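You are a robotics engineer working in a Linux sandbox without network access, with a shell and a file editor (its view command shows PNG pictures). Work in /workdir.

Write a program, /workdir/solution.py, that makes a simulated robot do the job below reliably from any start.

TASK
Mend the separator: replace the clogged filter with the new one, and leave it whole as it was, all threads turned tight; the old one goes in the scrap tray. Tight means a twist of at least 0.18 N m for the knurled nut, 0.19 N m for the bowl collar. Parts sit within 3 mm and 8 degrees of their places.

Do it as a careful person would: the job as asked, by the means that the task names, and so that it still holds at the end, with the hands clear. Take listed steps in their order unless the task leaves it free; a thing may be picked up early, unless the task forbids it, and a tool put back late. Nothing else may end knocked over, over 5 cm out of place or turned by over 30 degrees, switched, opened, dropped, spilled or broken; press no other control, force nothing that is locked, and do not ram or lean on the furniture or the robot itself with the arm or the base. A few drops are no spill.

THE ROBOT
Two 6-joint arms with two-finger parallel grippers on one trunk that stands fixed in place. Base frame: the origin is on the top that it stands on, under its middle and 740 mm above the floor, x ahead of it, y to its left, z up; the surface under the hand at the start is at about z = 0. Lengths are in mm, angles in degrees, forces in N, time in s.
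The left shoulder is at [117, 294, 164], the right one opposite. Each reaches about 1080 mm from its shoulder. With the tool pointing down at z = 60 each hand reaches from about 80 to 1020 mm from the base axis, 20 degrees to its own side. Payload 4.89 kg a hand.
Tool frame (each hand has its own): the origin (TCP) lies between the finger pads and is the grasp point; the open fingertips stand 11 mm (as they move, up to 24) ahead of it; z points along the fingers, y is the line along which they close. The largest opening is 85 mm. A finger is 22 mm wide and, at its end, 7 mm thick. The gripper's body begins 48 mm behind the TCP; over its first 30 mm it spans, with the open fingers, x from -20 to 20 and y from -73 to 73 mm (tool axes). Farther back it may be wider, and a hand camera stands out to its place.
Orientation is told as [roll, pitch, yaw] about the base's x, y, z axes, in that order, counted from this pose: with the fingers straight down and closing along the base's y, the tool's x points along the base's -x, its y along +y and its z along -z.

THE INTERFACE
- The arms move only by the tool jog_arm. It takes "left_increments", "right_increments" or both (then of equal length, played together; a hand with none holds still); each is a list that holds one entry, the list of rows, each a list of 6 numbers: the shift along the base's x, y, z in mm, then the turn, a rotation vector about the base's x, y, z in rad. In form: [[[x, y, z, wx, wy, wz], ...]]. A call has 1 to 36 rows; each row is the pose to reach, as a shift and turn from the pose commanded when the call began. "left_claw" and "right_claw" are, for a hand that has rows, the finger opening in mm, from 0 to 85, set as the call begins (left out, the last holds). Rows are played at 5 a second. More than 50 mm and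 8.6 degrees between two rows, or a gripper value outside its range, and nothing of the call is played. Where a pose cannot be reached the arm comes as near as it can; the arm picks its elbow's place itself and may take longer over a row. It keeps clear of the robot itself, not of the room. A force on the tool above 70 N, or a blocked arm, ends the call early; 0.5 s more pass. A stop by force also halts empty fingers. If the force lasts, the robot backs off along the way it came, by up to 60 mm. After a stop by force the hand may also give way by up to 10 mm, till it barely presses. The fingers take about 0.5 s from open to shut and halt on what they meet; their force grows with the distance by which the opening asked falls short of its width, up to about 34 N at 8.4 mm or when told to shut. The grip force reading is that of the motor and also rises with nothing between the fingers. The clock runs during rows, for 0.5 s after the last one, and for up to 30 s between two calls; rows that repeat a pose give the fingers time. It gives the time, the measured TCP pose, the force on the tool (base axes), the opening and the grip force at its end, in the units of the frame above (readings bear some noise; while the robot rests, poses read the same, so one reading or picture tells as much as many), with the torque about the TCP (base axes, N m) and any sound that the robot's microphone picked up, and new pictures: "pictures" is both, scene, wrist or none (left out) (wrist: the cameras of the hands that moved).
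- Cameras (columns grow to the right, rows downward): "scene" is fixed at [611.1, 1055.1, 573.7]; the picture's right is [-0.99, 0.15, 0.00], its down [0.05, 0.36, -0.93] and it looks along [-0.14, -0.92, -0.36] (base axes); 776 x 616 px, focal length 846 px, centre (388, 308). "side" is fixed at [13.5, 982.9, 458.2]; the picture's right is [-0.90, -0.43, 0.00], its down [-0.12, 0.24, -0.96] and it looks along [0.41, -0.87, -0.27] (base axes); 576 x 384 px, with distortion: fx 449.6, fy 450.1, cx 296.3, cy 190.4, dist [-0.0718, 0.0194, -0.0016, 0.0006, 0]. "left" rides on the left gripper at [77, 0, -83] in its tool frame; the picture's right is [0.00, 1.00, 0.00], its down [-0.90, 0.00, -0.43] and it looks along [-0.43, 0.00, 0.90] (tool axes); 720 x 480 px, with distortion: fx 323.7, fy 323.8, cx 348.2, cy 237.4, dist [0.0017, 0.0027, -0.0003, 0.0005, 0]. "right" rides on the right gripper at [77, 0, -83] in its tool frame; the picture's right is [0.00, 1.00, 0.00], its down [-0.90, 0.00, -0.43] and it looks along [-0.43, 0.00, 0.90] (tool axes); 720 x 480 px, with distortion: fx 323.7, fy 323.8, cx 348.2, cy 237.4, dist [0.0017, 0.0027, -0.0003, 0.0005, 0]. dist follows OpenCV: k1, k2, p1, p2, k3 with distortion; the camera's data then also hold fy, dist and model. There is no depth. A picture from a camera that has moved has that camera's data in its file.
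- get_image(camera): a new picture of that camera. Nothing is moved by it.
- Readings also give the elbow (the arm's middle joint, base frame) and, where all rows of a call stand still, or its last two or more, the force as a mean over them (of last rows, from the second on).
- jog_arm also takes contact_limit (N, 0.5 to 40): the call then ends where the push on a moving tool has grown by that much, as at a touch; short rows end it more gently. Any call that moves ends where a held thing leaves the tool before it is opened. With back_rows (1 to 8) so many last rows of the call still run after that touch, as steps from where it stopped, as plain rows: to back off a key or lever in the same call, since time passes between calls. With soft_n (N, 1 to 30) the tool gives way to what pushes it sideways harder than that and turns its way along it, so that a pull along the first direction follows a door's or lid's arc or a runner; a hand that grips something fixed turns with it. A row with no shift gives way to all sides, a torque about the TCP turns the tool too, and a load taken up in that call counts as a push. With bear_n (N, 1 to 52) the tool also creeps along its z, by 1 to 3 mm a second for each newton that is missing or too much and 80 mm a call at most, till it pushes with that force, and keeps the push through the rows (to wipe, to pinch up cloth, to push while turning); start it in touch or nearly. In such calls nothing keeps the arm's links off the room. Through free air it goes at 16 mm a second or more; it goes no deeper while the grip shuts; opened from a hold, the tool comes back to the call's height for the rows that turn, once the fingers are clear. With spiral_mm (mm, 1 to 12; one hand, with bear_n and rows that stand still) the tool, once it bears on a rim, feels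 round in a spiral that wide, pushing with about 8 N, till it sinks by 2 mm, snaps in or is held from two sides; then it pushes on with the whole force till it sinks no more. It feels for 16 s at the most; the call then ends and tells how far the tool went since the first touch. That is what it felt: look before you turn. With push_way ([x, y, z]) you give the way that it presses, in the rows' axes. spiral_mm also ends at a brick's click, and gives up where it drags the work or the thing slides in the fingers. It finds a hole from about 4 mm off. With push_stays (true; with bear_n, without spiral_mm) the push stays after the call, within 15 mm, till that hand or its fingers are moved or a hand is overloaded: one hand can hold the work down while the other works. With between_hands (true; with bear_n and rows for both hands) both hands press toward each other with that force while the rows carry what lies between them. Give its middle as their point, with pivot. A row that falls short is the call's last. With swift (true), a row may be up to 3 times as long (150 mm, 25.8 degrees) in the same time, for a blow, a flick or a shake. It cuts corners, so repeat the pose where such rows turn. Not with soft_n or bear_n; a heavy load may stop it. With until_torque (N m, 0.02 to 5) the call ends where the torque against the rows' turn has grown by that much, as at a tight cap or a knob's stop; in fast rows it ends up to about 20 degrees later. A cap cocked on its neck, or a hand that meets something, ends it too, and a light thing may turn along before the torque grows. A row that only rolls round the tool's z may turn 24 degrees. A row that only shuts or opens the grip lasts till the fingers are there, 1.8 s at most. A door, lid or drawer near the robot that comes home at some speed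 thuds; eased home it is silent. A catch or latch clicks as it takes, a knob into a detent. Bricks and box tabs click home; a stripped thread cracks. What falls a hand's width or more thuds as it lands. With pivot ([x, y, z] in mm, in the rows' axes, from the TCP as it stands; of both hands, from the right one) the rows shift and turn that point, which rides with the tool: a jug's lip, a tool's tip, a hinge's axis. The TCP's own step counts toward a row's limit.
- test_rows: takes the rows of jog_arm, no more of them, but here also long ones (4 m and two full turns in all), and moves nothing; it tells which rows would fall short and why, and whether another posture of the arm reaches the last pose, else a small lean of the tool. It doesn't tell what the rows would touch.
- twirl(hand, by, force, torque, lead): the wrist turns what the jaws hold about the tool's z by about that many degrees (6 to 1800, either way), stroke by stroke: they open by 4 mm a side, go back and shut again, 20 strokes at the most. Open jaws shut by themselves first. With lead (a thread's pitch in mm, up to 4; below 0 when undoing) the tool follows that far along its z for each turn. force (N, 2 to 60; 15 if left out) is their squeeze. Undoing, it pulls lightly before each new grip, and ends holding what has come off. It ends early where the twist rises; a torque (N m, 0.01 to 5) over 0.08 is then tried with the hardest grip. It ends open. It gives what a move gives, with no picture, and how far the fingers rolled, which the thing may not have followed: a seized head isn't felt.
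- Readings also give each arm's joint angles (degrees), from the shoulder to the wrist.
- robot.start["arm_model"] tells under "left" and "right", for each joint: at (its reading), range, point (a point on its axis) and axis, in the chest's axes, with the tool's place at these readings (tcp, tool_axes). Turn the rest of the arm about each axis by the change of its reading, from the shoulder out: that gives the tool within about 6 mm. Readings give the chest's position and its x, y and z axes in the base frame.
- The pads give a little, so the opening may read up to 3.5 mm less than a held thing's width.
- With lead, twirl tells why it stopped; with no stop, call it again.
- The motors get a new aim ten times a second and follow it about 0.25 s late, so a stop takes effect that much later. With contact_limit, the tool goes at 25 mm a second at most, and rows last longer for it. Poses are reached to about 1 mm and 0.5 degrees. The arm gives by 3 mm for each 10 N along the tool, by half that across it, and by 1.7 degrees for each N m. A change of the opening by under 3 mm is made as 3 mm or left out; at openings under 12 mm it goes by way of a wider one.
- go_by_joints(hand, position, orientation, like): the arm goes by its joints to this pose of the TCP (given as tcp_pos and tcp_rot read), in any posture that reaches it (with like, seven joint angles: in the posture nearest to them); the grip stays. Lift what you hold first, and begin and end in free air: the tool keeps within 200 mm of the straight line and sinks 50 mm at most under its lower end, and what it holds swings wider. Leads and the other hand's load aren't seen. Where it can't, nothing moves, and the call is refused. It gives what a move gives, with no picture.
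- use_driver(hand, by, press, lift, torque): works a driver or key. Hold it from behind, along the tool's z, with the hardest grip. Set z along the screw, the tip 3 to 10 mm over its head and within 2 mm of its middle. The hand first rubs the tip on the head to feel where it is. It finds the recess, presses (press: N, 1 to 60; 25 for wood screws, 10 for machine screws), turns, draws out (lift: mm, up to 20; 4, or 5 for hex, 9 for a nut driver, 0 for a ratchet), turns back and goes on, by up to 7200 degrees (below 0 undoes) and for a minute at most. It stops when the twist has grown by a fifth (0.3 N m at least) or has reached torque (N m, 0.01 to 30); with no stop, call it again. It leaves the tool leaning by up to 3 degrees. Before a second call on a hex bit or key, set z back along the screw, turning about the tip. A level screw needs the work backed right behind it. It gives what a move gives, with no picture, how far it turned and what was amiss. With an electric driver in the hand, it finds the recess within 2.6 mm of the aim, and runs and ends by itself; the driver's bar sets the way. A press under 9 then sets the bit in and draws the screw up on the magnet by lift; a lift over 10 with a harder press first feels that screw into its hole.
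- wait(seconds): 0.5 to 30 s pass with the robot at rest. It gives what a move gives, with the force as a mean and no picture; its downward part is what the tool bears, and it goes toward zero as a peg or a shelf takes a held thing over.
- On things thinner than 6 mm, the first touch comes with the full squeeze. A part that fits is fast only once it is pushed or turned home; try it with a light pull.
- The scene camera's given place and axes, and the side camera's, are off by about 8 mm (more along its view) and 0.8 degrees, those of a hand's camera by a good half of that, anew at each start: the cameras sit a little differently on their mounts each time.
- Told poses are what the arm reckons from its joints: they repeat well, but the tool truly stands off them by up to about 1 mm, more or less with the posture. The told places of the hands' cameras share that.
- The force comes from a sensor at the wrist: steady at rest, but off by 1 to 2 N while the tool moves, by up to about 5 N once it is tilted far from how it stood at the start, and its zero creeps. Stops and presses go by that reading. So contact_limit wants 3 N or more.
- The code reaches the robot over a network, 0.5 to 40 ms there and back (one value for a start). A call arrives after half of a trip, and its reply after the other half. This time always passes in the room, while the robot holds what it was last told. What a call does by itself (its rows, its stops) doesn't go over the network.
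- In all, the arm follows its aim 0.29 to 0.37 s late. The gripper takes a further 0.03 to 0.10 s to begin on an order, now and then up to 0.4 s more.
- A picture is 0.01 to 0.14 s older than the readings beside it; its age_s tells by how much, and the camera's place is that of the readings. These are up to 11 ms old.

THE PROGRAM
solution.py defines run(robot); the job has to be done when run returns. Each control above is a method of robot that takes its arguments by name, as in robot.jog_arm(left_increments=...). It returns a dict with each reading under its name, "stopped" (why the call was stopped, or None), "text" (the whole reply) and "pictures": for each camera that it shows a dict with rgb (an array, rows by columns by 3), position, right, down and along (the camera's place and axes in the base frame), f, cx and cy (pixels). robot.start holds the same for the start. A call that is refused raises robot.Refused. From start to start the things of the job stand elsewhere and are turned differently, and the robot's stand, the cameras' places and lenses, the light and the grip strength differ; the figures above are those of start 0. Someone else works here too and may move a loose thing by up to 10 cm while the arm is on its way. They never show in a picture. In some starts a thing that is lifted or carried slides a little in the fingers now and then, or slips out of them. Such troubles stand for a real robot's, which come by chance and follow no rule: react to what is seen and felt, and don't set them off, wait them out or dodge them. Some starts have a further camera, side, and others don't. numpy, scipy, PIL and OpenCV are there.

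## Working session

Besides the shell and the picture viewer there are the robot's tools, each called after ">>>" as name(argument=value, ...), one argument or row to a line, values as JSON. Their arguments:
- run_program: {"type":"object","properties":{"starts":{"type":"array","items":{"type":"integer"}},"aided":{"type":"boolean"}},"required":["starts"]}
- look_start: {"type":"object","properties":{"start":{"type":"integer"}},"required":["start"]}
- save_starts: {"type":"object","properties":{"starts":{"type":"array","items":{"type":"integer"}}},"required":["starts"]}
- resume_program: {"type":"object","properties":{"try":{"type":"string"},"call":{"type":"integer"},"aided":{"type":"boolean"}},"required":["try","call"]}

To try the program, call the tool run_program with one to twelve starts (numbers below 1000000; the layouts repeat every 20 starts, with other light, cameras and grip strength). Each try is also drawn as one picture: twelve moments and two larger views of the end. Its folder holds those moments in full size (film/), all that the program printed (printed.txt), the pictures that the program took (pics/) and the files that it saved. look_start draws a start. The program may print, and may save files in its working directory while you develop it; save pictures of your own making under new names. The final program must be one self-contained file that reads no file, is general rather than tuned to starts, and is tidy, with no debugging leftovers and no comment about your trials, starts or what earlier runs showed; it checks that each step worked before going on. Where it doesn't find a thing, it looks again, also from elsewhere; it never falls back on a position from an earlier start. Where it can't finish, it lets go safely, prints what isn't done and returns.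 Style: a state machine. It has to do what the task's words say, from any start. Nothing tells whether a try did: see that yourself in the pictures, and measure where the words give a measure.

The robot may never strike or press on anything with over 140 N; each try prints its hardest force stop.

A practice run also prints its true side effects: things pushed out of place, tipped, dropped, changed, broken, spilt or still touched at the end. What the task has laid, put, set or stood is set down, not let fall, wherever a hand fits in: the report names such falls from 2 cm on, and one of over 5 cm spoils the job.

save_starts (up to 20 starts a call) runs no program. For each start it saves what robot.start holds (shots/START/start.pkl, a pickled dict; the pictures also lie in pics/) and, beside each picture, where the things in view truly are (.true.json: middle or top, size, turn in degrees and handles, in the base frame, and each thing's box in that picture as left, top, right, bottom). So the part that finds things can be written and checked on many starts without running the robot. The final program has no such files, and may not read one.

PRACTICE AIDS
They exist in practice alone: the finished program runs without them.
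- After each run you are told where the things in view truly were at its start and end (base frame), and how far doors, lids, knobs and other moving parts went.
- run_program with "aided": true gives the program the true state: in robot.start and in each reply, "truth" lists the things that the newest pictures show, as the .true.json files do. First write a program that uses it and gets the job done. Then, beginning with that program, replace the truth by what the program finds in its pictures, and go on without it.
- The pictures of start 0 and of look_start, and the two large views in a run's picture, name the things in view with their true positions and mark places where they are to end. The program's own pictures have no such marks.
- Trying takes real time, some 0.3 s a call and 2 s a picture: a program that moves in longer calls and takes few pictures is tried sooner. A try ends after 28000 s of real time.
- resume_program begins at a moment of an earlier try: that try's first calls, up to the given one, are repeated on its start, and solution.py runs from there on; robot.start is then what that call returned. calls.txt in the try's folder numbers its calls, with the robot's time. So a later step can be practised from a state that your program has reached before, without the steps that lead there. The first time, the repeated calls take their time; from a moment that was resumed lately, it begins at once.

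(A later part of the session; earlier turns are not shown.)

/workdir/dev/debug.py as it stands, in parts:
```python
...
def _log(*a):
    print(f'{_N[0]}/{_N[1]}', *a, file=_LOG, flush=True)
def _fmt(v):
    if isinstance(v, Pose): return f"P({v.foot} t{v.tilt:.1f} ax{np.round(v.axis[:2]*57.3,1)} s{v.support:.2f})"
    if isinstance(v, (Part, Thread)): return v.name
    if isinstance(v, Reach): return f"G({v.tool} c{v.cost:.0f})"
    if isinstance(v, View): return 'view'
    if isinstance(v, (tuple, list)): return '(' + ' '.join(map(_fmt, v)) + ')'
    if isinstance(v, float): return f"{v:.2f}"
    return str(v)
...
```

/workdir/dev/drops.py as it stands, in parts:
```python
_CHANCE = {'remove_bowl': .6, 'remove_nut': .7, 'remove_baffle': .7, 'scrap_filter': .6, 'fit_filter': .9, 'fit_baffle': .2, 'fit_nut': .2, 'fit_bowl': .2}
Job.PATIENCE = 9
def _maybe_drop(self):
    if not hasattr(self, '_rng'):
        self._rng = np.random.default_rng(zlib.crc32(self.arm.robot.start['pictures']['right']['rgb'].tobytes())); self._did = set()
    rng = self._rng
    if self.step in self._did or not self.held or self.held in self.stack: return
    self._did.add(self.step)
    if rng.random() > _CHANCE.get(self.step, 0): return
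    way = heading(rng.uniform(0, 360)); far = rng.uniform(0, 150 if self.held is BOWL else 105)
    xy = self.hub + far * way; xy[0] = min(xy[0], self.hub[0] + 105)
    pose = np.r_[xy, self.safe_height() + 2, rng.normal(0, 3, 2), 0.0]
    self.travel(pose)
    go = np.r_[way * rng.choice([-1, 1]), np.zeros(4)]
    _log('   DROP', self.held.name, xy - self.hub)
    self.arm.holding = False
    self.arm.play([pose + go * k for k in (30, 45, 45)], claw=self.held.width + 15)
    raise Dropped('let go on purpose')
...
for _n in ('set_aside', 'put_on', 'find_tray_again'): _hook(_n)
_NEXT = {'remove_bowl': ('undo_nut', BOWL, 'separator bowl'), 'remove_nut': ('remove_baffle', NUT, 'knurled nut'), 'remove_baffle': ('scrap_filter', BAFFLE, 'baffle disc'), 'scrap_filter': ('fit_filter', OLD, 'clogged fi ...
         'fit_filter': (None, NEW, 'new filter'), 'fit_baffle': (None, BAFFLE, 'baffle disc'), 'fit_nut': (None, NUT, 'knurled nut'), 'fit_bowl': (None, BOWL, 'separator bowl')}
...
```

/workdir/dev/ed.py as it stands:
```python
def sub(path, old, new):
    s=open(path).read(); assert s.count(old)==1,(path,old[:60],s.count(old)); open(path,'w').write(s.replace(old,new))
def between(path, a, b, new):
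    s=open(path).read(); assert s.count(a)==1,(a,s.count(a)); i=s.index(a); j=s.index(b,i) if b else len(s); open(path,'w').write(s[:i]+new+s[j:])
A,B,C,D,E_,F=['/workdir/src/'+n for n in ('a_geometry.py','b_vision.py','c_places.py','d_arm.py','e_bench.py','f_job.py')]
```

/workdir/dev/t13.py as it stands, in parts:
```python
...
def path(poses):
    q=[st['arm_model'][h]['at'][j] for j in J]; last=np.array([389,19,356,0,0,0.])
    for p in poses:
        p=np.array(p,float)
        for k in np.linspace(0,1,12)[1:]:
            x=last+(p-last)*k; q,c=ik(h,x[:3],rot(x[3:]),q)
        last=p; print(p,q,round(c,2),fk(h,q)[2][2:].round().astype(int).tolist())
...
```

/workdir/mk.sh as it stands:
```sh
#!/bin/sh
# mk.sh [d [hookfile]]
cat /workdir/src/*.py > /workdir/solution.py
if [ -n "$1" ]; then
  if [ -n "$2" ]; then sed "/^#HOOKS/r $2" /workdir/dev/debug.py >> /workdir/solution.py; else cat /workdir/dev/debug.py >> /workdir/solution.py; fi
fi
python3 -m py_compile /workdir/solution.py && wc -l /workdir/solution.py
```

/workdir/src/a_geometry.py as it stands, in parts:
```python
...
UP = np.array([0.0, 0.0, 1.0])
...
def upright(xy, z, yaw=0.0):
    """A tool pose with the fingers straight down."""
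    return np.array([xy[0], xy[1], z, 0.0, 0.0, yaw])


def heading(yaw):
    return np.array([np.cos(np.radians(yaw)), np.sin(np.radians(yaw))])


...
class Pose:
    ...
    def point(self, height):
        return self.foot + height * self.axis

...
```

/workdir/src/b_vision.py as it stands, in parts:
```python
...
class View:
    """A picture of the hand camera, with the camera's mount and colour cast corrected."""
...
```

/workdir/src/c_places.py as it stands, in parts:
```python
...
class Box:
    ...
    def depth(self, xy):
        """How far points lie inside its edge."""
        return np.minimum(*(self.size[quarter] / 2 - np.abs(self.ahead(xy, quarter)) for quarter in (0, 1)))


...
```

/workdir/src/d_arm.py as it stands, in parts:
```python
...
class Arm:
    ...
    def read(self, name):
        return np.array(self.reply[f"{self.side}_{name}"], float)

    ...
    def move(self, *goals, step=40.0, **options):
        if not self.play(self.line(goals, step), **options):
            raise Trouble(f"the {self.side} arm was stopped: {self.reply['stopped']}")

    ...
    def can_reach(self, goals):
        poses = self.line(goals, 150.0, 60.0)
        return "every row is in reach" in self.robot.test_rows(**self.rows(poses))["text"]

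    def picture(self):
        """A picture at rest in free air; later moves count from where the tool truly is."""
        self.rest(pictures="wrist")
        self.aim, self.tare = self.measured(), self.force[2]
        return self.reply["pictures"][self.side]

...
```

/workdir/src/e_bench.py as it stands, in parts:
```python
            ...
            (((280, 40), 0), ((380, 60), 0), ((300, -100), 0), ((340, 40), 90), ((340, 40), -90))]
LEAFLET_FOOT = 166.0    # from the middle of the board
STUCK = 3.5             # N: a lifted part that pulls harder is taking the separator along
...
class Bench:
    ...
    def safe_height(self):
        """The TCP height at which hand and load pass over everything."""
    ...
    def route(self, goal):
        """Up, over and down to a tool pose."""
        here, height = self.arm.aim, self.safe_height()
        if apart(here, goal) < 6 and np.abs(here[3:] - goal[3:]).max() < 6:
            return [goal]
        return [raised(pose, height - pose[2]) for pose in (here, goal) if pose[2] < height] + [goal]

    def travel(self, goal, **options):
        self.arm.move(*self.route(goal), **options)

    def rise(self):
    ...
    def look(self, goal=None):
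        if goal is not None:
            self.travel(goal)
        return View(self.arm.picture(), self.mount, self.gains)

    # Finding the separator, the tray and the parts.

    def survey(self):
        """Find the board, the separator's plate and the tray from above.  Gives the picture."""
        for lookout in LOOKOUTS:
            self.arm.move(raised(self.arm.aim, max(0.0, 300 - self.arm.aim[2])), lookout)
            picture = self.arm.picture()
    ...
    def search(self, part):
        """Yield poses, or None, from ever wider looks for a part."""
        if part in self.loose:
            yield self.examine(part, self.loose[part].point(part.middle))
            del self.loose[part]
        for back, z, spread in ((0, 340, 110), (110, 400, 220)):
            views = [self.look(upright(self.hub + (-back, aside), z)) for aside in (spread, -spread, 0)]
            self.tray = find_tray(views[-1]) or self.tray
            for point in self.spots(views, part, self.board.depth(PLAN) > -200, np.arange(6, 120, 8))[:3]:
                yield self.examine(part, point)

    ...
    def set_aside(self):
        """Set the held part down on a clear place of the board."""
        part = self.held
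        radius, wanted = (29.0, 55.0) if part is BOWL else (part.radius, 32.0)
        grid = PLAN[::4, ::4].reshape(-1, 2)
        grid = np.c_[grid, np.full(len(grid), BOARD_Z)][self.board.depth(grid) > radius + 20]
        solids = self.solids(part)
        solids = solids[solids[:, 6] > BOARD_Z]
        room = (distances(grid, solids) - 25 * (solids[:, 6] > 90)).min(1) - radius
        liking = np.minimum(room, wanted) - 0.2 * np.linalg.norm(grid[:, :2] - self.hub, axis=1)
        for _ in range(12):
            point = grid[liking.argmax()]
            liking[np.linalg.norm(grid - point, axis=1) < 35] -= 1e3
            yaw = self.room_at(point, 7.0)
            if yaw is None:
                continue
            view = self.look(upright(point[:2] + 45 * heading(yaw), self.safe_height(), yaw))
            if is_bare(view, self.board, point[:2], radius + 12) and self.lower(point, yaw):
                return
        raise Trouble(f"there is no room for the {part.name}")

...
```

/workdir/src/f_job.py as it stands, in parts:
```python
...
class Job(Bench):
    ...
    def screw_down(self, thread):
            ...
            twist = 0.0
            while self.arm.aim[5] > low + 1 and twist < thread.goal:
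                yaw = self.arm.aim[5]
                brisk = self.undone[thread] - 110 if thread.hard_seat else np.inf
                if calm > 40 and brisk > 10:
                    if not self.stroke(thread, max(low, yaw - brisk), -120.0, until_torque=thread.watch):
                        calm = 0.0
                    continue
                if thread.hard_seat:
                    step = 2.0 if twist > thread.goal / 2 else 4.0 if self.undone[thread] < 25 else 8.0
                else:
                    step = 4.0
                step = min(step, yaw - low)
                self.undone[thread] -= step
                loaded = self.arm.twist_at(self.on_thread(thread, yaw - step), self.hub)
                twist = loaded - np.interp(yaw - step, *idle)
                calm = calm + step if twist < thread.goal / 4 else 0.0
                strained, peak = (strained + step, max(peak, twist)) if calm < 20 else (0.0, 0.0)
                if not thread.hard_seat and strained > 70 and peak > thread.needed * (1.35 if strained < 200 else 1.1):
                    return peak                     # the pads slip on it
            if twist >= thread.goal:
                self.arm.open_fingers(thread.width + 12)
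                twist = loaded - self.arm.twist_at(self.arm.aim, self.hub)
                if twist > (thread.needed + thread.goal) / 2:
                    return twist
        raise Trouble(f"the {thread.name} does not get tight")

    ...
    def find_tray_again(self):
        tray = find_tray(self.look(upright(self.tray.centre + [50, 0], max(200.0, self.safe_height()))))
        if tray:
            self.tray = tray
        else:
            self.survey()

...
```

>>> run_program(
  starts=[20,21,22,23,24,25,26,27,28,29,30,31],
  aided=true,
)

```text
start 20: the program ran to its end; ended at 244 s after 173 calls; force stops 0; side effects: none; picture: runs/018_start20/film.png
truly, at the start (base frame, mm): vane ring middle [290.0, 145.0, 72.0], turned -90.0 degrees; new filter middle [166.0, 42.0, 22.0], turned 57.0 degrees; baffle disc middle [290.0, 145.0, 108.0], turned -86.0 degrees; separator bowl middle [290.0, 145.0, 108.0], turned -90.0 degrees; knurled nut middle [290.0, 145.0, 119.0], turned -90.0 degrees; bowl collar middle [290.0, 145.0, 62.0], turned -90.0 degrees; clogged filter middle [290.0, 145.0, 90.0], turned -90.0 degrees; trap scrap top [251.0, -43.0, 12.0], turned 168.0 degrees; separator leaflet middle [551.0, 160.0, 133.0], turned -89.0 degrees; scrap tray middle [251.0, -43.0, 19.0], turned 168.0 degrees; separator head middle [290.0, 145.0, 68.0], turned -90.0 degrees
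truly, at the end (base frame, mm): vane ring middle [290.0, 145.0, 72.0], turned -90.0 degrees; new filter middle [166.0, 42.0, 22.0], turned 57.0 degrees; baffle disc middle [290.0, 145.0, 108.0], turned -86.0 degrees; separator bowl middle [290.0, 145.0, 108.0], turned -90.0 degrees; knurled nut middle [290.0, 145.0, 119.0], turned -90.0 degrees; bowl collar middle [290.0, 145.0, 62.0], turned -90.0 degrees; clogged filter middle [290.0, 145.0, 90.0], turned -90.0 degrees; trap scrap top [251.0, -43.0, 12.0], turned 168.0 degrees; separator head middle [290.0, 145.0, 68.0], turned -90.0 degrees; work board middle [290.0, 145.0, 4.0], turned -90.0 degrees; separator leaflet middle [551.0, 160.0, 133.0], turned -89.0 degrees
In prepare: the right arm cannot reach a pose
In prepare: the right arm cannot reach a pose
In prepare: the right arm cannot reach a pose
In prepare: the right arm cannot reach a pose
In prepare: the right arm cannot reach a pose
In prepare: the right arm cannot reach a pose
In prepare: the right arm cannot reach a pose
Not done: prepare, undo collar, remove bowl, undo nut, remove nut, remove baffle, scrap filter, fit filter, fit baffle, fit nut, tighten nut, fit bowl, tighten collar, inspect

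start 21: the program ran to its end; ended at 957 s after 479 calls; force stops 0; side effects: none; picture: runs/018_start21/film.png
truly, at the start (base frame, mm): vane ring middle [340.0, 95.0, 72.0], turned -90.0 degrees; new filter middle [240.0, -83.0, 22.0], turned 150.0 degrees; baffle disc middle [340.0, 95.0, 108.0], turned -86.0 degrees; separator bowl middle [340.0, 95.0, 108.0], turned -90.0 degrees; knurled nut middle [340.0, 95.0, 119.0], turned -90.0 degrees; bowl collar middle [340.0, 95.0, 62.0], turned -90.0 degrees; clogged filter middle [340.0, 95.0, 90.0], turned -90.0 degrees; trap scrap top [400.0, -125.0, 12.0], turned -90.0 degrees; separator leaflet middle [603.0, 78.0, 133.0], turned -91.0 degrees; scrap tray middle [400.0, -125.0, 19.0], turned -90.0 degrees; separator head middle [340.0, 95.0, 68.0], turned -90.0 degrees; work board middle [340.0, 95.0, 4.0], turned -90.0 degrees
truly, at the end (base frame, mm): vane ring middle [337.0, 90.0, 72.0], turned 158.0 degrees; new filter middle [337.0, 91.0, 90.0], turned -30.0 degrees; baffle disc middle [338.0, 91.0, 108.0], turned 30.0 degrees; separator bowl middle [337.0, 91.0, 107.0], turned -90.0 degrees; knurled nut middle [337.0, 91.0, 119.0], turned 6.0 degrees; bowl collar middle [337.0, 91.0, 61.0], turned -17.0 degrees; clogged filter middle [401.0, -126.0, 26.0], turned -85.0 degrees; trap scrap top [400.0, -125.0, 12.0], turned -90.0 degrees; separator head middle [337.0, 91.0, 68.0], turned -90.0 degrees; work board middle [340.0, 95.0, 4.0], turned -90.0 degrees; separator leaflet middle [603.0, 78.0, 133.0], turned -91.0 degrees; scrap tray middle [400.0, -125.0, 19.0], turned -90.0 degrees
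The knurled nut is tight at 0.40 N m.
The bowl collar is tight at 0.77 N m.
The separator is mended and the clogged filter is in the scrap tray.

start 22: the program ran to its end; ended at 928 s after 483 calls; force stops 0; side effects: none; picture: runs/018_start22/film.png
truly, at the start (base frame, mm): vane ring middle [340.0, 95.0, 72.0], turned -90.0 degrees; new filter middle [281.0, -63.0, 22.0], turned 60.0 degrees; baffle disc middle [340.0, 95.0, 108.0], turned -86.0 degrees; separator bowl middle [340.0, 95.0, 108.0], turned -90.0 degrees; knurled nut middle [340.0, 95.0, 119.0], turned -90.0 degrees; bowl collar middle [340.0, 95.0, 62.0], turned -90.0 degrees; clogged filter middle [340.0, 95.0, 90.0], turned -90.0 degrees; trap scrap top [400.0, -125.0, 12.0], turned -90.0 degrees; separator leaflet middle [600.0, 95.0, 133.0], turned -90.0 degrees; scrap tray middle [400.0, -125.0, 19.0], turned -90.0 degrees; separator head middle [340.0, 95.0, 68.0], turned -90.0 degrees; work board middle [340.0, 95.0, 4.0], turned -90.0 degrees
truly, at the end (base frame, mm): vane ring middle [339.0, 91.0, 72.0], turned -105.0 degrees; new filter middle [339.0, 91.0, 90.0], turned -56.0 degrees; baffle disc middle [338.0, 91.0, 108.0], turned 82.0 degrees; separator bowl middle [338.0, 91.0, 107.0], turned -89.0 degrees; knurled nut middle [338.0, 91.0, 119.0], turned 12.0 degrees; bowl collar middle [338.0, 91.0, 61.0], turned -29.0 degrees; clogged filter middle [401.0, -126.0, 26.0], turned -90.0 degrees; trap scrap top [401.0, -126.0, 12.0], turned -90.0 degrees; separator head middle [338.0, 91.0, 68.0], turned -90.0 degrees; work board middle [341.0, 94.0, 4.0], turned -90.0 degrees; separator leaflet middle [600.0, 95.0, 133.0], turned -90.0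 degrees; scrap tray middle [401.0, -126.0, 19.0], turned -90.0 degrees
The knurled nut is tight at 0.36 N m.
The bowl collar is tight at 0.58 N m.
The separator is mended and the clogged filter is in the scrap tray.

start 23: the program ran to its end; ended at 948 s after 491 calls; force stops 0; side effects: none; picture: runs/018_start23/film.png
truly, at the start (base frame, mm): vane ring middle [390.0, 145.0, 72.0], turned -90.0 degrees; new filter middle [236.0, -40.0, 18.0], turned 125.0 degrees; baffle disc middle [390.0, 145.0, 108.0], turned -85.0 degrees; separator bowl middle [390.0, 145.0, 108.0], turned -90.0 degrees; knurled nut middle [390.0, 145.0, 119.0], turned -90.0 degrees; bowl collar middle [390.0, 145.0, 62.0], turned -90.0 degrees; clogged filter middle [390.0, 145.0, 90.0], turned -90.0 degrees; trap scrap top [450.0, -75.0, 12.0], turned -90.0 degrees; scrap tray middle [450.0, -75.0, 19.0], turned -90.0 degrees; separator leaflet middle [653.0, 172.0, 133.0], turned -90.0 degrees; separator head middle [390.0, 145.0, 68.0], turned -90.0 degrees; work board middle [390.0, 145.0, 4.0], turned -90.0 degrees
truly, at the end (base frame, mm): vane ring middle [389.0, 144.0, 72.0], turned -127.0 degrees; new filter middle [389.0, 144.0, 90.0], turned -11.0 degrees; baffle disc middle [389.0, 145.0, 108.0], turned 64.0 degrees; separator bowl middle [389.0, 145.0, 107.0], turned -90.0 degrees; knurled nut middle [389.0, 144.0, 119.0], turned -42.0 degrees; bowl collar middle [389.0, 144.0, 61.0], turned -11.0 degrees; clogged filter middle [449.0, -76.0, 26.0], turned -90.0 degrees; trap scrap top [450.0, -75.0, 12.0], turned -90.0 degrees; separator head middle [389.0, 144.0, 68.0], turned -91.0 degrees; work board middle [390.0, 145.0,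 4.0], turned -90.0 degrees; separator leaflet middle [653.0, 172.0, 133.0], turned -90.0 degrees; scrap tray middle [450.0, -75.0, 19.0], turned -90.0 degrees
The knurled nut is tight at 0.25 N m.
The bowl collar is tight at 0.55 N m.
The separator is mended and the clogged filter is in the scrap tray.

start 24: the program ran to its end; ended at 901 s after 457 calls; force stops 0; side effects: none; picture: runs/018_start24/film.png
truly, at the start (base frame, mm): vane ring middle [340.0, 95.0, 72.0], turned -90.0 degrees; new filter middle [207.0, 8.0, 22.0], turned -142.0 degrees; baffle disc middle [340.0, 95.0, 108.0], turned -86.0 degrees; separator bowl middle [340.0, 95.0, 108.0], turned -90.0 degrees; knurled nut middle [340.0, 95.0, 119.0], turned -90.0 degrees; bowl collar middle [340.0, 95.0, 62.0], turned -90.0 degrees; clogged filter middle [340.0, 95.0, 90.0], turned -90.0 degrees; trap scrap top [400.0, -125.0, 12.0], turned -90.0 degrees; scrap tray middle [400.0, -125.0, 19.0], turned -90.0 degrees; separator leaflet middle [600.0, 95.0, 133.0], turned -90.0 degrees; separator head middle [340.0, 95.0, 68.0], turned -90.0 degrees; work board middle [340.0, 95.0, 4.0], turned -90.0 degrees
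truly, at the end (base frame, mm): vane ring middle [337.0, 92.0, 72.0], turned -96.0 degrees; new filter middle [337.0, 92.0, 90.0], turned 164.0 degrees; baffle disc middle [337.0, 92.0, 108.0], turned -166.0 degrees; separator bowl middle [337.0, 93.0, 107.0], turned -88.0 degrees; knurled nut middle [337.0, 92.0, 119.0], turned 6.0 degrees; bowl collar middle [337.0, 92.0, 61.0], turned -7.0 degrees; clogged filter middle [400.0, -124.0, 26.0], turned -90.0 degrees; trap scrap top [400.0, -124.0, 12.0], turned -90.0 degrees; separator head middle [337.0, 92.0, 68.0], turned -90.0 degrees; work board middle [340.0, 96.0, 4.0], turned -90.0 degrees; separator leaflet middle [600.0, 95.0, 133.0], turned -90.0 degrees; scrap tray middle [400.0, -124.0, 19.0], turned -90.0 degrees
The knurled nut is tight at 0.34 N m.
The bowl collar is tight at 0.74 N m.
The separator is mended and the clogged filter is in the scrap tray.

start 25: the program ran to its end; ended at 923 s after 474 calls; force stops 0; side effects: none; picture: runs/018_start25/film.png
truly, at the start (base frame, mm): vane ring middle [390.0, 45.0, 72.0], turned -90.0 degrees; new filter middle [297.0, -14.0, 22.0], turned 140.0 degrees; baffle disc middle [390.0, 45.0, 108.0], turned -86.0 degrees; separator bowl middle [390.0, 45.0, 108.0], turned -90.0 degrees; knurled nut middle [390.0, 45.0, 119.0], turned -90.0 degrees; bowl collar middle [390.0, 45.0, 62.0], turned -90.0 degrees; clogged filter middle [390.0, 45.0, 90.0], turned -90.0 degrees; trap scrap top [450.0, -175.0, 12.0], turned -90.0 degrees; separator leaflet middle [649.0, 56.0, 133.0], turned -89.0 degrees; scrap tray middle [450.0, -175.0, 19.0], turned -90.0 degrees; separator head middle [390.0, 45.0, 68.0], turned -90.0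 degrees; work board middle [390.0, 45.0, 4.0], turned -90.0 degrees
truly, at the end (base frame, mm): vane ring middle [391.0, 47.0, 72.0], turned -102.0 degrees; new filter middle [390.0, 46.0, 90.0], turned 37.0 degrees; baffle disc middle [390.0, 47.0, 108.0], turned 123.0 degrees; separator bowl middle [391.0, 47.0, 107.0], turned -89.0 degrees; knurled nut middle [391.0, 46.0, 119.0], turned -18.0 degrees; bowl collar middle [391.0, 46.0, 61.0], turned -8.0 degrees; clogged filter middle [451.0, -173.0, 26.0], turned -88.0 degrees; trap scrap top [451.0, -173.0, 12.0], turned -90.0 degrees; separator head middle [391.0, 46.0, 68.0], turned -90.0 degrees; work board middle [391.0, 47.0, 4.0], turned -90.0 degrees; separator leaflet middle [649.0, 56.0, 133.0], turned -89.0 degrees; scrap tray middle [451.0, -173.0, 19.0], turned -90.0 degrees
The knurled nut is tight at 0.38 N m.
The bowl collar is tight at 0.42 N m.
The separator is mended and the clogged filter is in the scrap tray.

start 26: the program ran to its end; ended at 1016 s after 531 calls; force stops 0; side effects: none; picture: runs/018_start26/film.png
truly, at the start (base frame, mm): vane ring middle [390.0, -5.0, 72.0], turned -90.0 degrees; new filter middle [330.0, -136.0, 22.0], turned 45.0 degrees; baffle disc middle [390.0, -5.0, 108.0], turned -86.0 degrees; separator bowl middle [390.0, -5.0, 108.0], turned -90.0 degrees; knurled nut middle [390.0, -5.0, 119.0], turned -90.0 degrees; bowl collar middle [390.0, -5.0, 62.0], turned -90.0 degrees; clogged filter middle [390.0, -5.0, 90.0], turned -90.0 degrees; trap scrap top [450.0, -225.0, 12.0], turned -90.0 degrees; separator leaflet middle [655.0, -3.0, 133.0], turned -91.0 degrees; scrap tray middle [450.0, -225.0, 19.0], turned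 -90.0 degrees; separator head middle [390.0, -5.0, 68.0], turned -90.0 degrees; work board middle [390.0, -5.0, 4.0], turned -90.0 degrees
truly, at the end (base frame, mm): vane ring middle [389.0, -6.0, 72.0], turned -100.0 degrees; new filter middle [389.0, -6.0, 90.0], turned 17.0 degrees; baffle disc middle [389.0, -6.0, 108.0], turned -128.0 degrees; separator bowl middle [389.0, -6.0, 107.0], turned -91.0 degrees; knurled nut middle [389.0, -6.0, 119.0], turned -33.0 degrees; bowl collar middle [389.0, -6.0, 61.0], turned -16.0 degrees; clogged filter middle [450.0, -223.0, 26.0], turned -90.0 degrees; trap scrap top [450.0, -224.0, 12.0], turned -90.0 degrees; separator head middle [389.0, -6.0, 68.0], turned -91.0 degrees; work board middle [390.0, -4.0, 4.0], turned -90.0 degrees; separator leaflet middle [655.0, -3.0, 133.0], turned -91.0 degrees; scrap tray middle [450.0, -224.0, 19.0], turned -90.0 degrees
The knurled nut is tight at 0.40 N m.
The bowl collar is tight at 0.53 N m.
The separator is mended and the clogged filter is in the scrap tray.

start 27: the program ran to its end; ended at 918 s after 454 calls; force stops 0; side effects: none; picture: runs/018_start27/film.png
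truly, at the start (base frame, mm): vane ring middle [290.0, 45.0, 72.0], turned -90.0 degrees; new filter middle [192.0, 33.0, 22.0], turned 151.0 degrees; baffle disc middle [290.0, 45.0, 108.0], turned -86.0 degrees; separator bowl middle [290.0, 45.0, 108.0], turned -90.0 degrees; knurled nut middle [290.0, 45.0, 119.0], turned -90.0 degrees; bowl collar middle [290.0, 45.0, 62.0], turned -90.0 degrees; clogged filter middle [290.0, 45.0, 90.0], turned -90.0 degrees; trap scrap top [350.0, -175.0, 12.0], turned -90.0 degrees; separator leaflet middle [556.0, 58.0, 133.0], turned -91.0 degrees; scrap tray middle [350.0, -175.0, 19.0], turned -90.0 degrees; separator head middle [290.0, 45.0, 68.0], turned -90.0 degrees; work board middle [290.0, 45.0, 4.0], turned -90.0 degrees
truly, at the end (base frame, mm): vane ring middle [289.0, 45.0, 72.0], turned -96.0 degrees; new filter middle [289.0, 45.0, 90.0], turned 139.0 degrees; baffle disc middle [289.0, 45.0, 108.0], turned -99.0 degrees; separator bowl middle [288.0, 45.0, 107.0], turned -91.0 degrees; knurled nut middle [289.0, 45.0, 119.0], turned -45.0 degrees; bowl collar middle [289.0, 45.0, 61.0], turned -10.0 degrees; clogged filter middle [351.0, -173.0, 26.0], turned -90.0 degrees; trap scrap top [350.0, -174.0, 12.0], turned -90.0 degrees; separator head middle [289.0, 45.0, 68.0], turned -90.0 degrees; work board middle [290.0, 46.0, 4.0], turned -90.0 degrees; separator leaflet middle [556.0, 58.0, 133.0], turned -91.0 degrees; scrap tray middle [350.0, -174.0, 19.0], turned -90.0 degrees
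The knurled nut is tight at 0.30 N m.
The bowl collar is tight at 0.57 N m.
The separator is mended and the clogged filter is in the scrap tray.

start 28: the program ran to its end; ended at 894 s after 452 calls; force stops 0; side effects: none; picture: runs/018_start28/film.png
truly, at the start (base frame, mm): vane ring middle [390.0, 95.0, 72.0], turned -90.0 degrees; new filter middle [252.0, -84.0, 22.0], turned 27.0 degrees; baffle disc middle [390.0, 95.0, 108.0], turned -86.0 degrees; separator bowl middle [390.0, 95.0, 108.0], turned -90.0 degrees; knurled nut middle [390.0, 95.0, 119.0], turned -90.0 degrees; bowl collar middle [390.0, 95.0, 62.0], turned -90.0 degrees; clogged filter middle [390.0, 95.0, 90.0], turned -90.0 degrees; trap scrap top [393.0, -76.0, 12.0], turned -164.0 degrees; separator leaflet middle [648.0, 107.0, 133.0], turned -90.0 degrees; scrap tray middle [393.0, -76.0, 19.0], turned -164.0 degrees; separator head middle [390.0, 95.0, 68.0], turned -90.0 degrees; work board middle [390.0, 95.0, 4.0], turned -90.0 degrees
truly, at the end (base frame, mm): vane ring middle [389.0, 94.0, 72.0], turned -92.0 degrees; new filter middle [389.0, 93.0, 90.0], turned 19.0 degrees; baffle disc middle [389.0, 93.0, 108.0], turned -82.0 degrees; separator bowl middle [388.0, 94.0, 107.0], turned -90.0 degrees; knurled nut middle [389.0, 94.0, 119.0], turned -10.0 degrees; bowl collar middle [389.0, 94.0, 61.0], turned -18.0 degrees; clogged filter middle [394.0, -76.0, 26.0], turned -96.0 degrees; trap scrap top [393.0, -76.0, 12.0], turned -164.0 degrees; separator head middle [389.0, 94.0, 68.0], turned -90.0 degrees; work board middle [390.0, 95.0, 4.0], turned -90.0 degrees; separator leaflet middle [648.0, 107.0, 133.0], turned -90.0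 degrees; scrap tray middle [393.0, -76.0, 19.0], turned -164.0 degrees
The knurled nut is tight at 0.36 N m.
The bowl collar is tight at 0.63 N m.
The separator is mended and the clogged filter is in the scrap tray.

start 29: the program ran to its end; ended at 1029 s after 512 calls; force stops 0; side effects: none; picture: runs/018_start29/film.png
truly, at the start (base frame, mm): vane ring middle [340.0, 45.0, 72.0], turned -90.0 degrees; new filter middle [285.0, -128.0, 22.0], turned -127.0 degrees; baffle disc middle [340.0, 45.0, 108.0], turned -86.0 degrees; separator bowl middle [340.0, 45.0, 108.0], turned -90.0 degrees; knurled nut middle [340.0, 45.0, 119.0], turned -90.0 degrees; bowl collar middle [340.0, 45.0, 62.0], turned -90.0 degrees; clogged filter middle [340.0, 45.0, 90.0], turned -90.0 degrees; trap scrap top [400.0, -175.0, 12.0], turned -90.0 degrees; separator leaflet middle [602.0, 61.0, 133.0], turned -89.0 degrees; separator head middle [340.0, 45.0, 68.0], turned -90.0 degrees; scrap tray middle [400.0, -175.0, 19.0], turned -90.0 degrees; work board middle [340.0, 45.0, 4.0], turned -90.0 degrees
truly, at the end (base frame, mm): vane ring middle [341.0, 44.0, 72.0], turned -95.0 degrees; new filter middle [341.0, 44.0, 90.0], turned 176.0 degrees; baffle disc middle [340.0, 43.0, 108.0], turned -164.0 degrees; separator bowl middle [339.0, 44.0, 107.0], turned -90.0 degrees; knurled nut middle [340.0, 44.0, 119.0], turned 72.0 degrees; bowl collar middle [340.0, 44.0, 61.0], turned -20.0 degrees; clogged filter middle [400.0, -175.0, 26.0], turned -85.0 degrees; trap scrap top [400.0, -175.0, 12.0], turned -90.0 degrees; separator head middle [340.0, 44.0, 68.0], turned -90.0 degrees; work board middle [340.0, 45.0, 4.0], turned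 -90.0 degrees; separator leaflet middle [602.0, 61.0, 133.0], turned -89.0 degrees; scrap tray middle [400.0, -175.0, 19.0], turned -90.0 degrees
In remove_nut: the part has slipped from the fingers
The knurled nut is tight at 0.39 N m.
The bowl collar is tight at 0.48 N m.
The separator is mended and the clogged filter is in the scrap tray.

start 30: the program ran to its end; ended at 960 s after 475 calls; force stops 0; side effects: none; picture: runs/018_start30/film.png
truly, at the start (base frame, mm): vane ring middle [390.0, 95.0, 72.0], turned -90.0 degrees; new filter middle [235.0, -36.0, 17.0], turned -73.0 degrees; baffle disc middle [390.0, 95.0, 108.0], turned -85.0 degrees; separator bowl middle [390.0, 95.0, 108.0], turned -90.0 degrees; knurled nut middle [390.0, 95.0, 119.0], turned -90.0 degrees; bowl collar middle [390.0, 95.0, 62.0], turned -90.0 degrees; clogged filter middle [390.0, 95.0, 90.0], turned -90.0 degrees; trap scrap top [401.0, -56.0, 12.0], turned 169.0 degrees; separator leaflet middle [648.0, 58.0, 133.0], turned -91.0 degrees; separator head middle [390.0, 95.0, 68.0], turned -90.0 degrees; scrap tray middle [401.0, -56.0, 19.0], turned 169.0 degrees; work board middle [390.0, 95.0, 4.0], turned -90.0 degrees
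truly, at the end (base frame, mm): vane ring middle [389.0, 94.0, 72.0], turned -93.0 degrees; new filter middle [389.0, 94.0, 90.0], turned -77.0 degrees; baffle disc middle [389.0, 94.0, 108.0], turned -74.0 degrees; separator bowl middle [389.0, 94.0, 107.0], turned -91.0 degrees; knurled nut middle [389.0, 94.0, 119.0], turned -13.0 degrees; bowl collar middle [389.0, 94.0, 61.0], turned -19.0 degrees; clogged filter middle [399.0, -56.0, 26.0], turned -90.0 degrees; trap scrap top [401.0, -56.0, 12.0], turned 169.0 degrees; separator head middle [389.0, 94.0, 68.0], turned -91.0 degrees; work board middle [390.0, 95.0, 4.0], turned -90.0 degrees; scrap tray middle [401.0, -56.0, 19.0], turned 169.0 degrees; separator leaflet middle [648.0, 58.0, 133.0], turned -91.0 degrees
The knurled nut is tight at 0.36 N m.
The bowl collar is tight at 0.91 N m.
The separator is mended and the clogged filter is in the scrap tray.

start 31: the program ran to its end; ended at 975 s after 476 calls; force stops 0; side effects: none; picture: runs/018_start31/film.png
truly, at the start (base frame, mm): vane ring middle [390.0, -5.0, 72.0], turned -90.0 degrees; new filter middle [262.0, -165.0, 22.0], turned 124.0 degrees; baffle disc middle [390.0, -5.0, 108.0], turned -86.0 degrees; separator bowl middle [390.0, -5.0, 108.0], turned -90.0 degrees; knurled nut middle [390.0, -5.0, 119.0], turned -90.0 degrees; bowl collar middle [390.0, -5.0, 62.0], turned -90.0 degrees; clogged filter middle [390.0, -5.0, 90.0], turned -90.0 degrees; trap scrap top [349.0, -173.0, 12.0], turned -8.0 degrees; separator leaflet middle [643.0, 4.0, 133.0], turned -90.0 degrees; scrap tray middle [349.0, -173.0, 19.0], turned -8.0 degrees; separator head middle [390.0, -5.0, 68.0], turned -90.0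 degrees
truly, at the end (base frame, mm): vane ring middle [390.0, -7.0, 72.0], turned -110.0 degrees; new filter middle [390.0, -6.0, 90.0], turned -42.0 degrees; baffle disc middle [390.0, -6.0, 108.0], turned 42.0 degrees; separator bowl middle [390.0, -6.0, 107.0], turned -90.0 degrees; knurled nut middle [390.0, -6.0, 119.0], turned -30.0 degrees; bowl collar middle [390.0, -6.0, 61.0], turned -19.0 degrees; clogged filter middle [349.0, -172.0, 26.0], turned -90.0 degrees; trap scrap top [350.0, -173.0, 12.0], turned -8.0 degrees; separator head middle [390.0, -6.0, 68.0], turned -90.0 degrees; work board middle [391.0, -5.0, 4.0], turned -90.0 degrees; separator leaflet middle [643.0, 4.0, 133.0], turned -90.0 degrees; scrap tray middle [350.0, -173.0, 19.0], turned -8.0 degrees
The knurled nut is tight at 0.39 N m.
The bowl collar is tight at 0.68 N m.
The separator is mended and the clogged filter is in the scrap tray.
```

```bash
cd /workdir && head -14 runs/018_start20/log.txt | cut -c1-200; for s in 21 22 24; do echo "--- $s"; grep -E "==|T separator head|screw_down|heard" runs/018_start$s/log.txt | cut -c1-260 | grep -B1 -E "T sep|screw_down|heard"; done
```

```text
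0/0 == prepare 0.0
3/1    T new filter ([166.0, 42.0, 22.0], 0) yaw 57.0 tcp [279.8, 40.2, 400.0]
3/1    T separator head ([290.0, 145.0, 68.0], 0) yaw -90.0 tcp [279.8, 40.2, 400.0]
3/1    T scrap tray ([251.0, -43.0, 19.0], 0) yaw 168.0 tcp [279.8, 40.2, 400.0]
22/7    calibrate () -> True [290.2 145. ] mount [2.20733, -3.74851, -4.58147, 6e-05, -0.01138, -0.00165] gains [0.986, 1.0, 1.014]
23/7    TROUBLE the right arm cannot reach a pose
23/7 == back_off 35.9
25/7 == prepare 38.4
45/13    calibrate () -> True [290.  145.2] mount [2.16636, -3.3398, -4.48713, 0.00372, -0.01008, 0.00016] gains [0.986, 0.999, 1.014]
46/13    TROUBLE the right arm cannot reach a pose
46/13 == back_off 65.5
48/13 == prepare 68.2
70/20    calibrate () -> True [290.1 145.1] mount [2.07304, -3.76595, -5.06705, 0.00056, -0.0104, -0.00049] gains [0.987, 0.999, 1.013]
71/20    TROUBLE the right arm cannot reach a pose
--- 21
0/0 == prepare 0.0
3/1    T separator head ([340.0, 95.0, 68.0], 0) yaw -90.0 tcp [280.0, 40.1, 399.6]
--
80/12 == remove_bowl 166.5
90/14    T separator head ([337.0, 93.0, 68.0], 0) yaw -90.0 tcp [381.1, 256.3, 205.9]
--
263/47 == tighten_nut 530.5
344/48    screw_down (knurled nut) -> 0.40 (1120.00 -32.00)n37 -56:0.02 -60:0.02 -64:0.02 -68:0.02 -72:0.02 -76:0.02 -80:0.05 -84:0.08 -88:0.13 -90:0.14 176:0.17 172:0.28 168:0.37 168:-0.03
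--
375/56 == tighten_collar 761.2
464/57    screw_down (bowl collar) -> 0.77 (-24.00 -32.00)n24 104:-0.14 100:-0.13 96:-0.24 92:-0.20 88:-0.11 84:-0.14 80:-0.12 76:-0.14 72:0.05 68:0.12 64:0.03 60:0.15 56:0.79 56:0.02
468/58    T separator head ([337.0, 91.0, 68.0], 0) yaw -90.0 tcp [336.6, 91.3, 191.5]
--- 22
0/0 == prepare 0.0
3/1    T separator head ([340.0, 95.0, 68.0], 0) yaw -90.0 tcp [279.8, 39.5, 399.6]
--
82/13 == remove_bowl 168.7
92/15    T separator head ([337.0, 92.0, 68.0], 0) yaw -90.0 tcp [380.4, 255.5, 204.1]
--
264/48 == tighten_nut 518.8
351/49    screw_down (knurled nut) -> 0.36 (1120.00 -60.00)n43 -83:0.10 -87:0.13 -90:0.20 176:0.20 172:0.25 168:0.26 164:0.26 160:0.16 156:0.17 152:0.13 148:0.23 144:0.30 140:0.37 140:0.01
--
382/57 == tighten_collar 745.0
468/58    screw_down (bowl collar) -> 0.58 (-6.00 -60.00)n21 6:0.34 0:0.30 112:-0.07 104:-0.03 100:-0.06 96:-0.11 92:-0.07 88:-0.09 84:0.01 80:0.14 78:0.12 76:0.17 74:0.59 74:0.02
--- 24
0/0 == prepare 0.0
3/1    T separator head ([340.0, 95.0, 68.0], 0) yaw -90.0 tcp [279.8, 38.9, 400.0]
--
82/13 == remove_bowl 170.2
92/15    T separator head ([337.0, 93.0, 68.0], 0) yaw -90.0 tcp [380.6, 255.9, 205.3]
--
265/48 == tighten_nut 520.3
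323/49    screw_down (knurled nut) -> 0.34 (1120.00 -31.20)n16 -61:0.02 -65:0.05 -69:0.04 -73:0.05 -77:0.06 -81:0.05 -85:0.04 -89:0.04 176:0.02 -90:0.13 176:0.27 172:0.22 168:0.35 168:0.01
--
354/57 == tighten_collar 715.6
442/58    screw_down (bowl collar) -> 0.74 (-12.00 -31.20)n23 0:0.01 112:-0.07 104:-0.13 100:-0.03 96:-0.16 92:-0.09 88:-0.05 84:-0.25 80:0.20 78:-0.23 74:0.06 70:0.18 68:0.67 68:-0.08
```

```bash
cd /workdir && for s in 23 25 26 27 28 29 30 31; do grep -E "screw_down" runs/018_start$s/log.txt | cut -c8-260; done; grep -h "heard" runs/018_*/log.txt | cut -c1-150 | head; awk '/== remove_nut/{f=1} /== remove_baffle/{f=0} f' runs/018_start29/log.txt | cut -c1-200
```

```text
   screw_down (knurled nut) -> 0.25 (1120.00 -80.00)n54 172:0.16 168:0.20 164:0.14 160:0.11 156:0.16 152:0.09 148:0.07 144:0.19 140:0.17 136:0.20 132:0.21 128:0.22 124:0.22 120:0.26
   screw_down (bowl collar) -> 0.55 (-4.00 -80.00)n20 14:0.37 6:0.30 0:0.30 112:-0.11 104:-0.06 100:-0.09 96:-0.05 92:-0.08 88:-0.24 84:0.16 82:0.22 80:-0.12 76:0.55 76:-0.00
   screw_down (knurled nut) -> 0.38 (1120.00 -28.00)n27 -31:0.02 -35:0.01 -39:0.01 -43:0.01 -47:0.02 -51:0.02 -55:0.01 -59:0.01 -63:0.01 -86:0.06 -90:0.05 176:0.30 172:0.36 172:-0.02
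   screw_down (bowl collar) -> 0.42 (-12.00 -28.00)n23 112:-0.04 104:0.07 100:0.08 96:0.09 92:0.08 88:0.10 84:0.10 80:0.12 76:0.36 74:0.37 72:0.48 70:0.56 68:0.68 68:0.27
   screw_down (knurled nut) -> 0.40 (1120.00 -72.00)n29 -90:0.09 176:0.13 172:0.19 168:0.26 164:0.23 160:0.28 156:0.23 152:0.16 148:0.12 144:0.29 140:0.30 136:0.29 132:0.28 128:0.42
   screw_down (bowl collar) -> 0.53 (-21.50 -72.00)n67 104:-0.28 100:-0.24 96:-0.24 92:-0.26 88:-0.22 84:-0.29 80:-0.31 76:-0.21 72:-0.21 68:-0.42 64:-0.19 60:0.30 58:0.46 58:-0.07
   screw_down (knurled nut) -> 0.30 (1120.00 -83.50)n18 168:0.17 164:0.19 160:0.24 156:0.26 152:0.25 148:0.30 144:0.26 140:0.24 136:0.21 132:0.30 128:0.24 124:0.26 120:0.28 116:0.16
   screw_down (bowl collar) -> 0.57 (-14.00 -83.50)n23 112:0.20 104:0.24 100:0.25 96:0.13 92:0.15 88:0.15 84:0.18 80:0.10 76:0.04 72:0.49 70:0.45 68:0.52 66:0.69 66:0.11
   screw_down (knurled nut) -> 0.36 (1120.00 -47.50)n14 -70:0.05 -74:0.05 -78:0.02 -82:0.02 -86:0.06 -90:0.02 176:0.19 172:0.12 168:0.11 164:0.10 160:0.20 156:0.24 152:0.35 152:-0.01
   screw_down (bowl collar) -> 0.63 (-24.00 -47.50)n25 100:-0.19 96:-0.17 92:-0.07 88:-0.20 84:-0.10 80:-0.13 76:-0.22 72:-0.10 68:-0.15 64:-0.02 60:0.11 58:0.16 56:0.50 56:-0.13
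   screw_down (knurled nut) -> 0.39 (1120.00 -88.00)n24 164:0.19 160:0.12 156:0.22 152:0.27 148:0.31 144:0.28 140:0.25 136:0.28 132:0.16 128:0.17 124:0.17 120:0.19 116:0.28 112:0.39
   screw_down (bowl collar) -> 0.48 (-14.00 -88.00)n22 0:0.07 112:0.11 104:0.07 100:-0.02 96:0.03 92:-0.13 88:-0.13 84:-0.05 80:-0.15 76:0.01 72:-0.17 68:0.02 66:0.34 66:-0.14
   screw_down (knurled nut) -> 0.36 (1120.00 -52.00)n11 -86:0.03 -90:0.14 176:0.14 172:0.20 168:0.11 164:0.14 160:0.09 156:0.22 152:0.28 148:0.35 148:-0.01
   screw_down (bowl collar) -> 0.91 (-26.00 -52.00)n26 96:-0.02 92:0.10 88:-0.12 84:-0.02 80:-0.03 76:-0.08 72:-0.00 68:-0.02 64:0.17 62:0.21 60:0.27 58:-0.07 54:0.83 54:-0.08
   screw_down (knurled nut) -> 0.39 (1120.00 -40.00)n38 -65:0.02 -69:0.03 -73:0.03 -77:0.02 -81:0.05 -85:0.03 -89:0.13 -90:0.05 176:0.12 172:0.19 168:0.18 164:0.30 160:0.38 160:-0.01
   screw_down (bowl collar) -> 0.68 (-8.00 -40.00)n20 14:-0.17 6:-0.14 0:-0.10 112:-0.06 104:-0.11 100:0.03 96:-0.05 92:-0.09 88:-0.09 84:-0.14 80:-0.05 76:0.03 72:0.64 72:-0.04
150/19    ! 339.1 stopped in row 5 the held thing left the tool; the commanded pose is now the measured one heard: thud [440.1, 47.3, 162.7] [0.9, -0.
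144/18 == remove_nut 329.1
146/18    take_off (knurled nut) -> True n1 0.5
149/19    T knurled nut ([472.0, 80.0, 145.0], 0) yaw 46.0 tcp [471.8, 79.9, 162.7]
150/19    ! 339.1 stopped in row 5 the held thing left the tool; the commanded pose is now the measured one heard: thud [440.1, 47.3, 162.7] [0.9, -0.1, 0.4] 0.0
150/19 == find_dropped 339.1
155/20    T knurled nut ([463.0, 58.0, 14.0], 0) yaw 86.0 tcp [339.4, 44.9, 176.6]
157/21    on_stem (knurled nut) -> None 
157/21 == remove_nut 352.2
169/26    examine (knurled nut [464.  58.  14.]) -> P([463.3  57.9   8. ] t0.0 ax[0. 0.] s0.94) 
174/27    close_in (knurled nut P([463.3  58.    8. ] t0.0 ax[0. 0.] s0.97) G([463.3  58.   33.    0.   -0.   15. ] c0)) -> True w26.4 P([-0.2 -0.  24.9] t180.0 ax[0. 0.] s0.00)
178/28    T knurled nut ([472.0, 79.0, 145.0], 0) yaw 117.0 tcp [472.3, 79.8, 163.6]
180/29    T knurled nut ([439.0, 47.0, 40.0], 0) yaw 117.0 tcp [438.7, 47.7, 59.1]
180/29    check_grip (view) -> P([ 0.2 -0.4 24.5] t179.8 ax[ 0.2 -0. ] s0.85) [-0.2 -0.  24.9]
182/29    ! 394.4 touch [440.4, 48.1, 32.6] [0.7, 0.1, 0.5] 26.4
185/30    T knurled nut ([441.0, 48.0, 14.0], 0) yaw 117.0 tcp [440.2, 47.8, 65.0]
185/30    lower ([440.  48.   8.] 45.00) -> True 
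```

View /workdir/runs/018_start21/film.png

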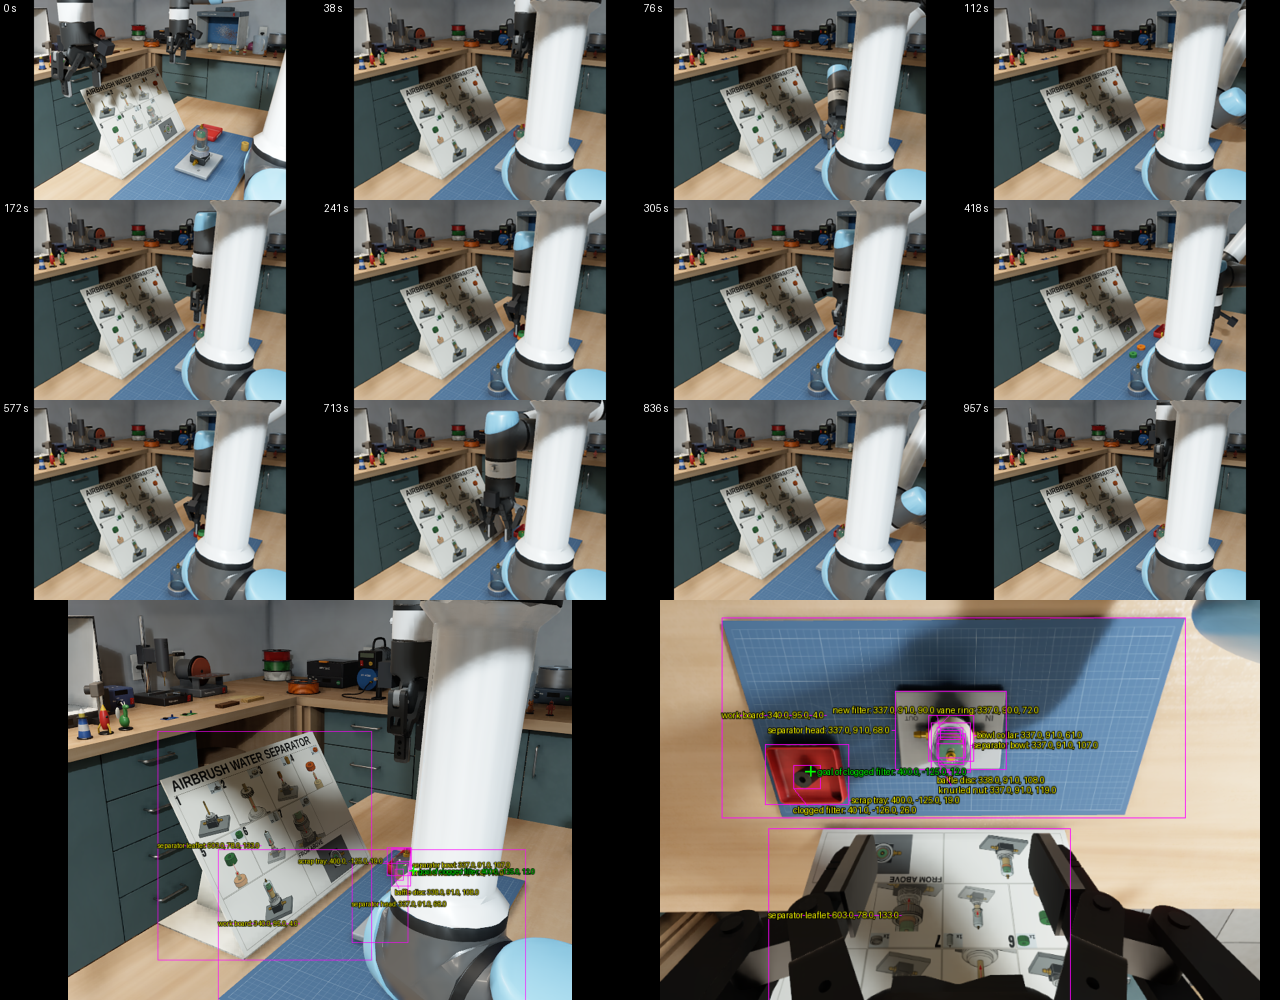

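```bash
cd /workdir && python3 - <<'E'
import sys; sys.path.insert(0,'dev')
from ed import *
sub(E_,'''        self.arm.move(*self.route(goal), **options)
''','''        self.arm.move(*self.route(goal), step=22.0 if self.held else 40.0, **options)
''')
sub(E_,'''        return View(self.arm.picture(), self.mount, self.gains)

''','''        return View(self.arm.picture(), self.mount, self.gains)

    def look_over(self, xy, z, yaw=0.0):
        """A picture from above a place, or from as near to it as the arm can get."""
        goals = [upright(xy + share * (OPEN_AIR - xy), z, yaw) for share in np.linspace(0, 1, 8)]
        return self.look(next((goal for goal in goals if self.arm.can_reach(self.route(goal))), goals[-1]))

''')
sub(E_,'LEAFLET_FOOT = 166.0 ','OPEN_AIR = np.array([420.0, -60.0])     # here the right hand is well clear of the robot\nLEAFLET_FOOT = 166.0 ')
sub(E_,'self.look(upright(self.hub + (-back, aside), z))','self.look_over(self.hub + (-back, aside), z)')
sub(E_,'self.look(upright(point[:2] + 45 * heading(yaw), self.safe_height(), yaw))','self.look_over(point[:2] + 45 * heading(yaw), self.safe_height(), yaw)')
sub(F,'self.look(upright(self.tray.centre + [50, 0], max(200.0, self.safe_height())))','self.look_over(self.tray.centre + (50, 0), max(200.0, self.safe_height()))')
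sub(F,'''                if thread.hard_seat:
                    step = 2.0 if twist > thread.goal / 2 else 4.0 if self.undone[thread] < 25 else 8.0
                else:
                    step = 4.0
                step = min(step, yaw - low)
''','''                step = np.interp(self.undone[thread], (5, 30), (2.0, 8.0)) if thread.hard_seat else 4.0
                step = min(2.0 if thread.hard_seat and twist > thread.goal / 2 else step, yaw - low)
''')
sub(F,'strained > 70 and peak > thread.needed * (1.35 if strained < 200 else 1.1):','strained > 70 and peak > thread.needed * max(1.1, 1.75 - strained / 400):')
s=open('dev/drops.py').read()
s=s.replace("rng.normal(0, 3, 2)","rng.normal(0, 1, 2)").replace("for k in (30, 45, 45)]","for k in (20, 40, 45)]")
s=s.replace("_NEXT = {","""def _corrupt(name, chance, do):
    g = getattr(Job, name)
    def f(self, *a, **k):
        if not hasattr(self, '_rng2'): self._rng2 = np.random.default_rng(1 + zlib.crc32(self.arm.robot.start['pictures']['right']['rgb'].tobytes()))
        r = self._rng2
        if r.random() < chance:
            d = heading(r.uniform(0, 360)) * r.uniform(15, 100)
            if do(self, d, *a): _log('   MOVED', name, _fmt(a), d)
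        return g(self, *a, **k)
    setattr(Job, name, f)
def _mv_part(self, d, part):
    if part in self.loose and self.loose[part].foot[2] < 9:
        f = self.loose[part].foot + [*d, 0]
        if self.board.depth(f) > 15 and self.plate.depth(f) < -20: self.loose[part] = Pose(f, UP); return True
def _mv_tray(self, d): self.tray.centre = self.tray.centre + d; return True
def _mv_hub(self, d): self.plate.centre = self.plate.centre + d * [.6, 1]; return True
_corrupt('pick_up', .3, _mv_part); _corrupt('find_tray_again', .3, _mv_tray); _corrupt('centre_on_hub', .08, _mv_hub)
_NEXT = {""")
s=s.replace("'remove_bowl': .6","'remove_bowl': .5").replace("'fit_baffle': .2, 'fit_nut': .2, 'fit_bowl': .2","'fit_baffle': .3, 'fit_nut': .3, 'fit_bowl': .3")
open('dev/drops.py','w').write(s)
E
./mk.sh d dev/drops.py
```

```text
1704 /workdir/solution.py
```

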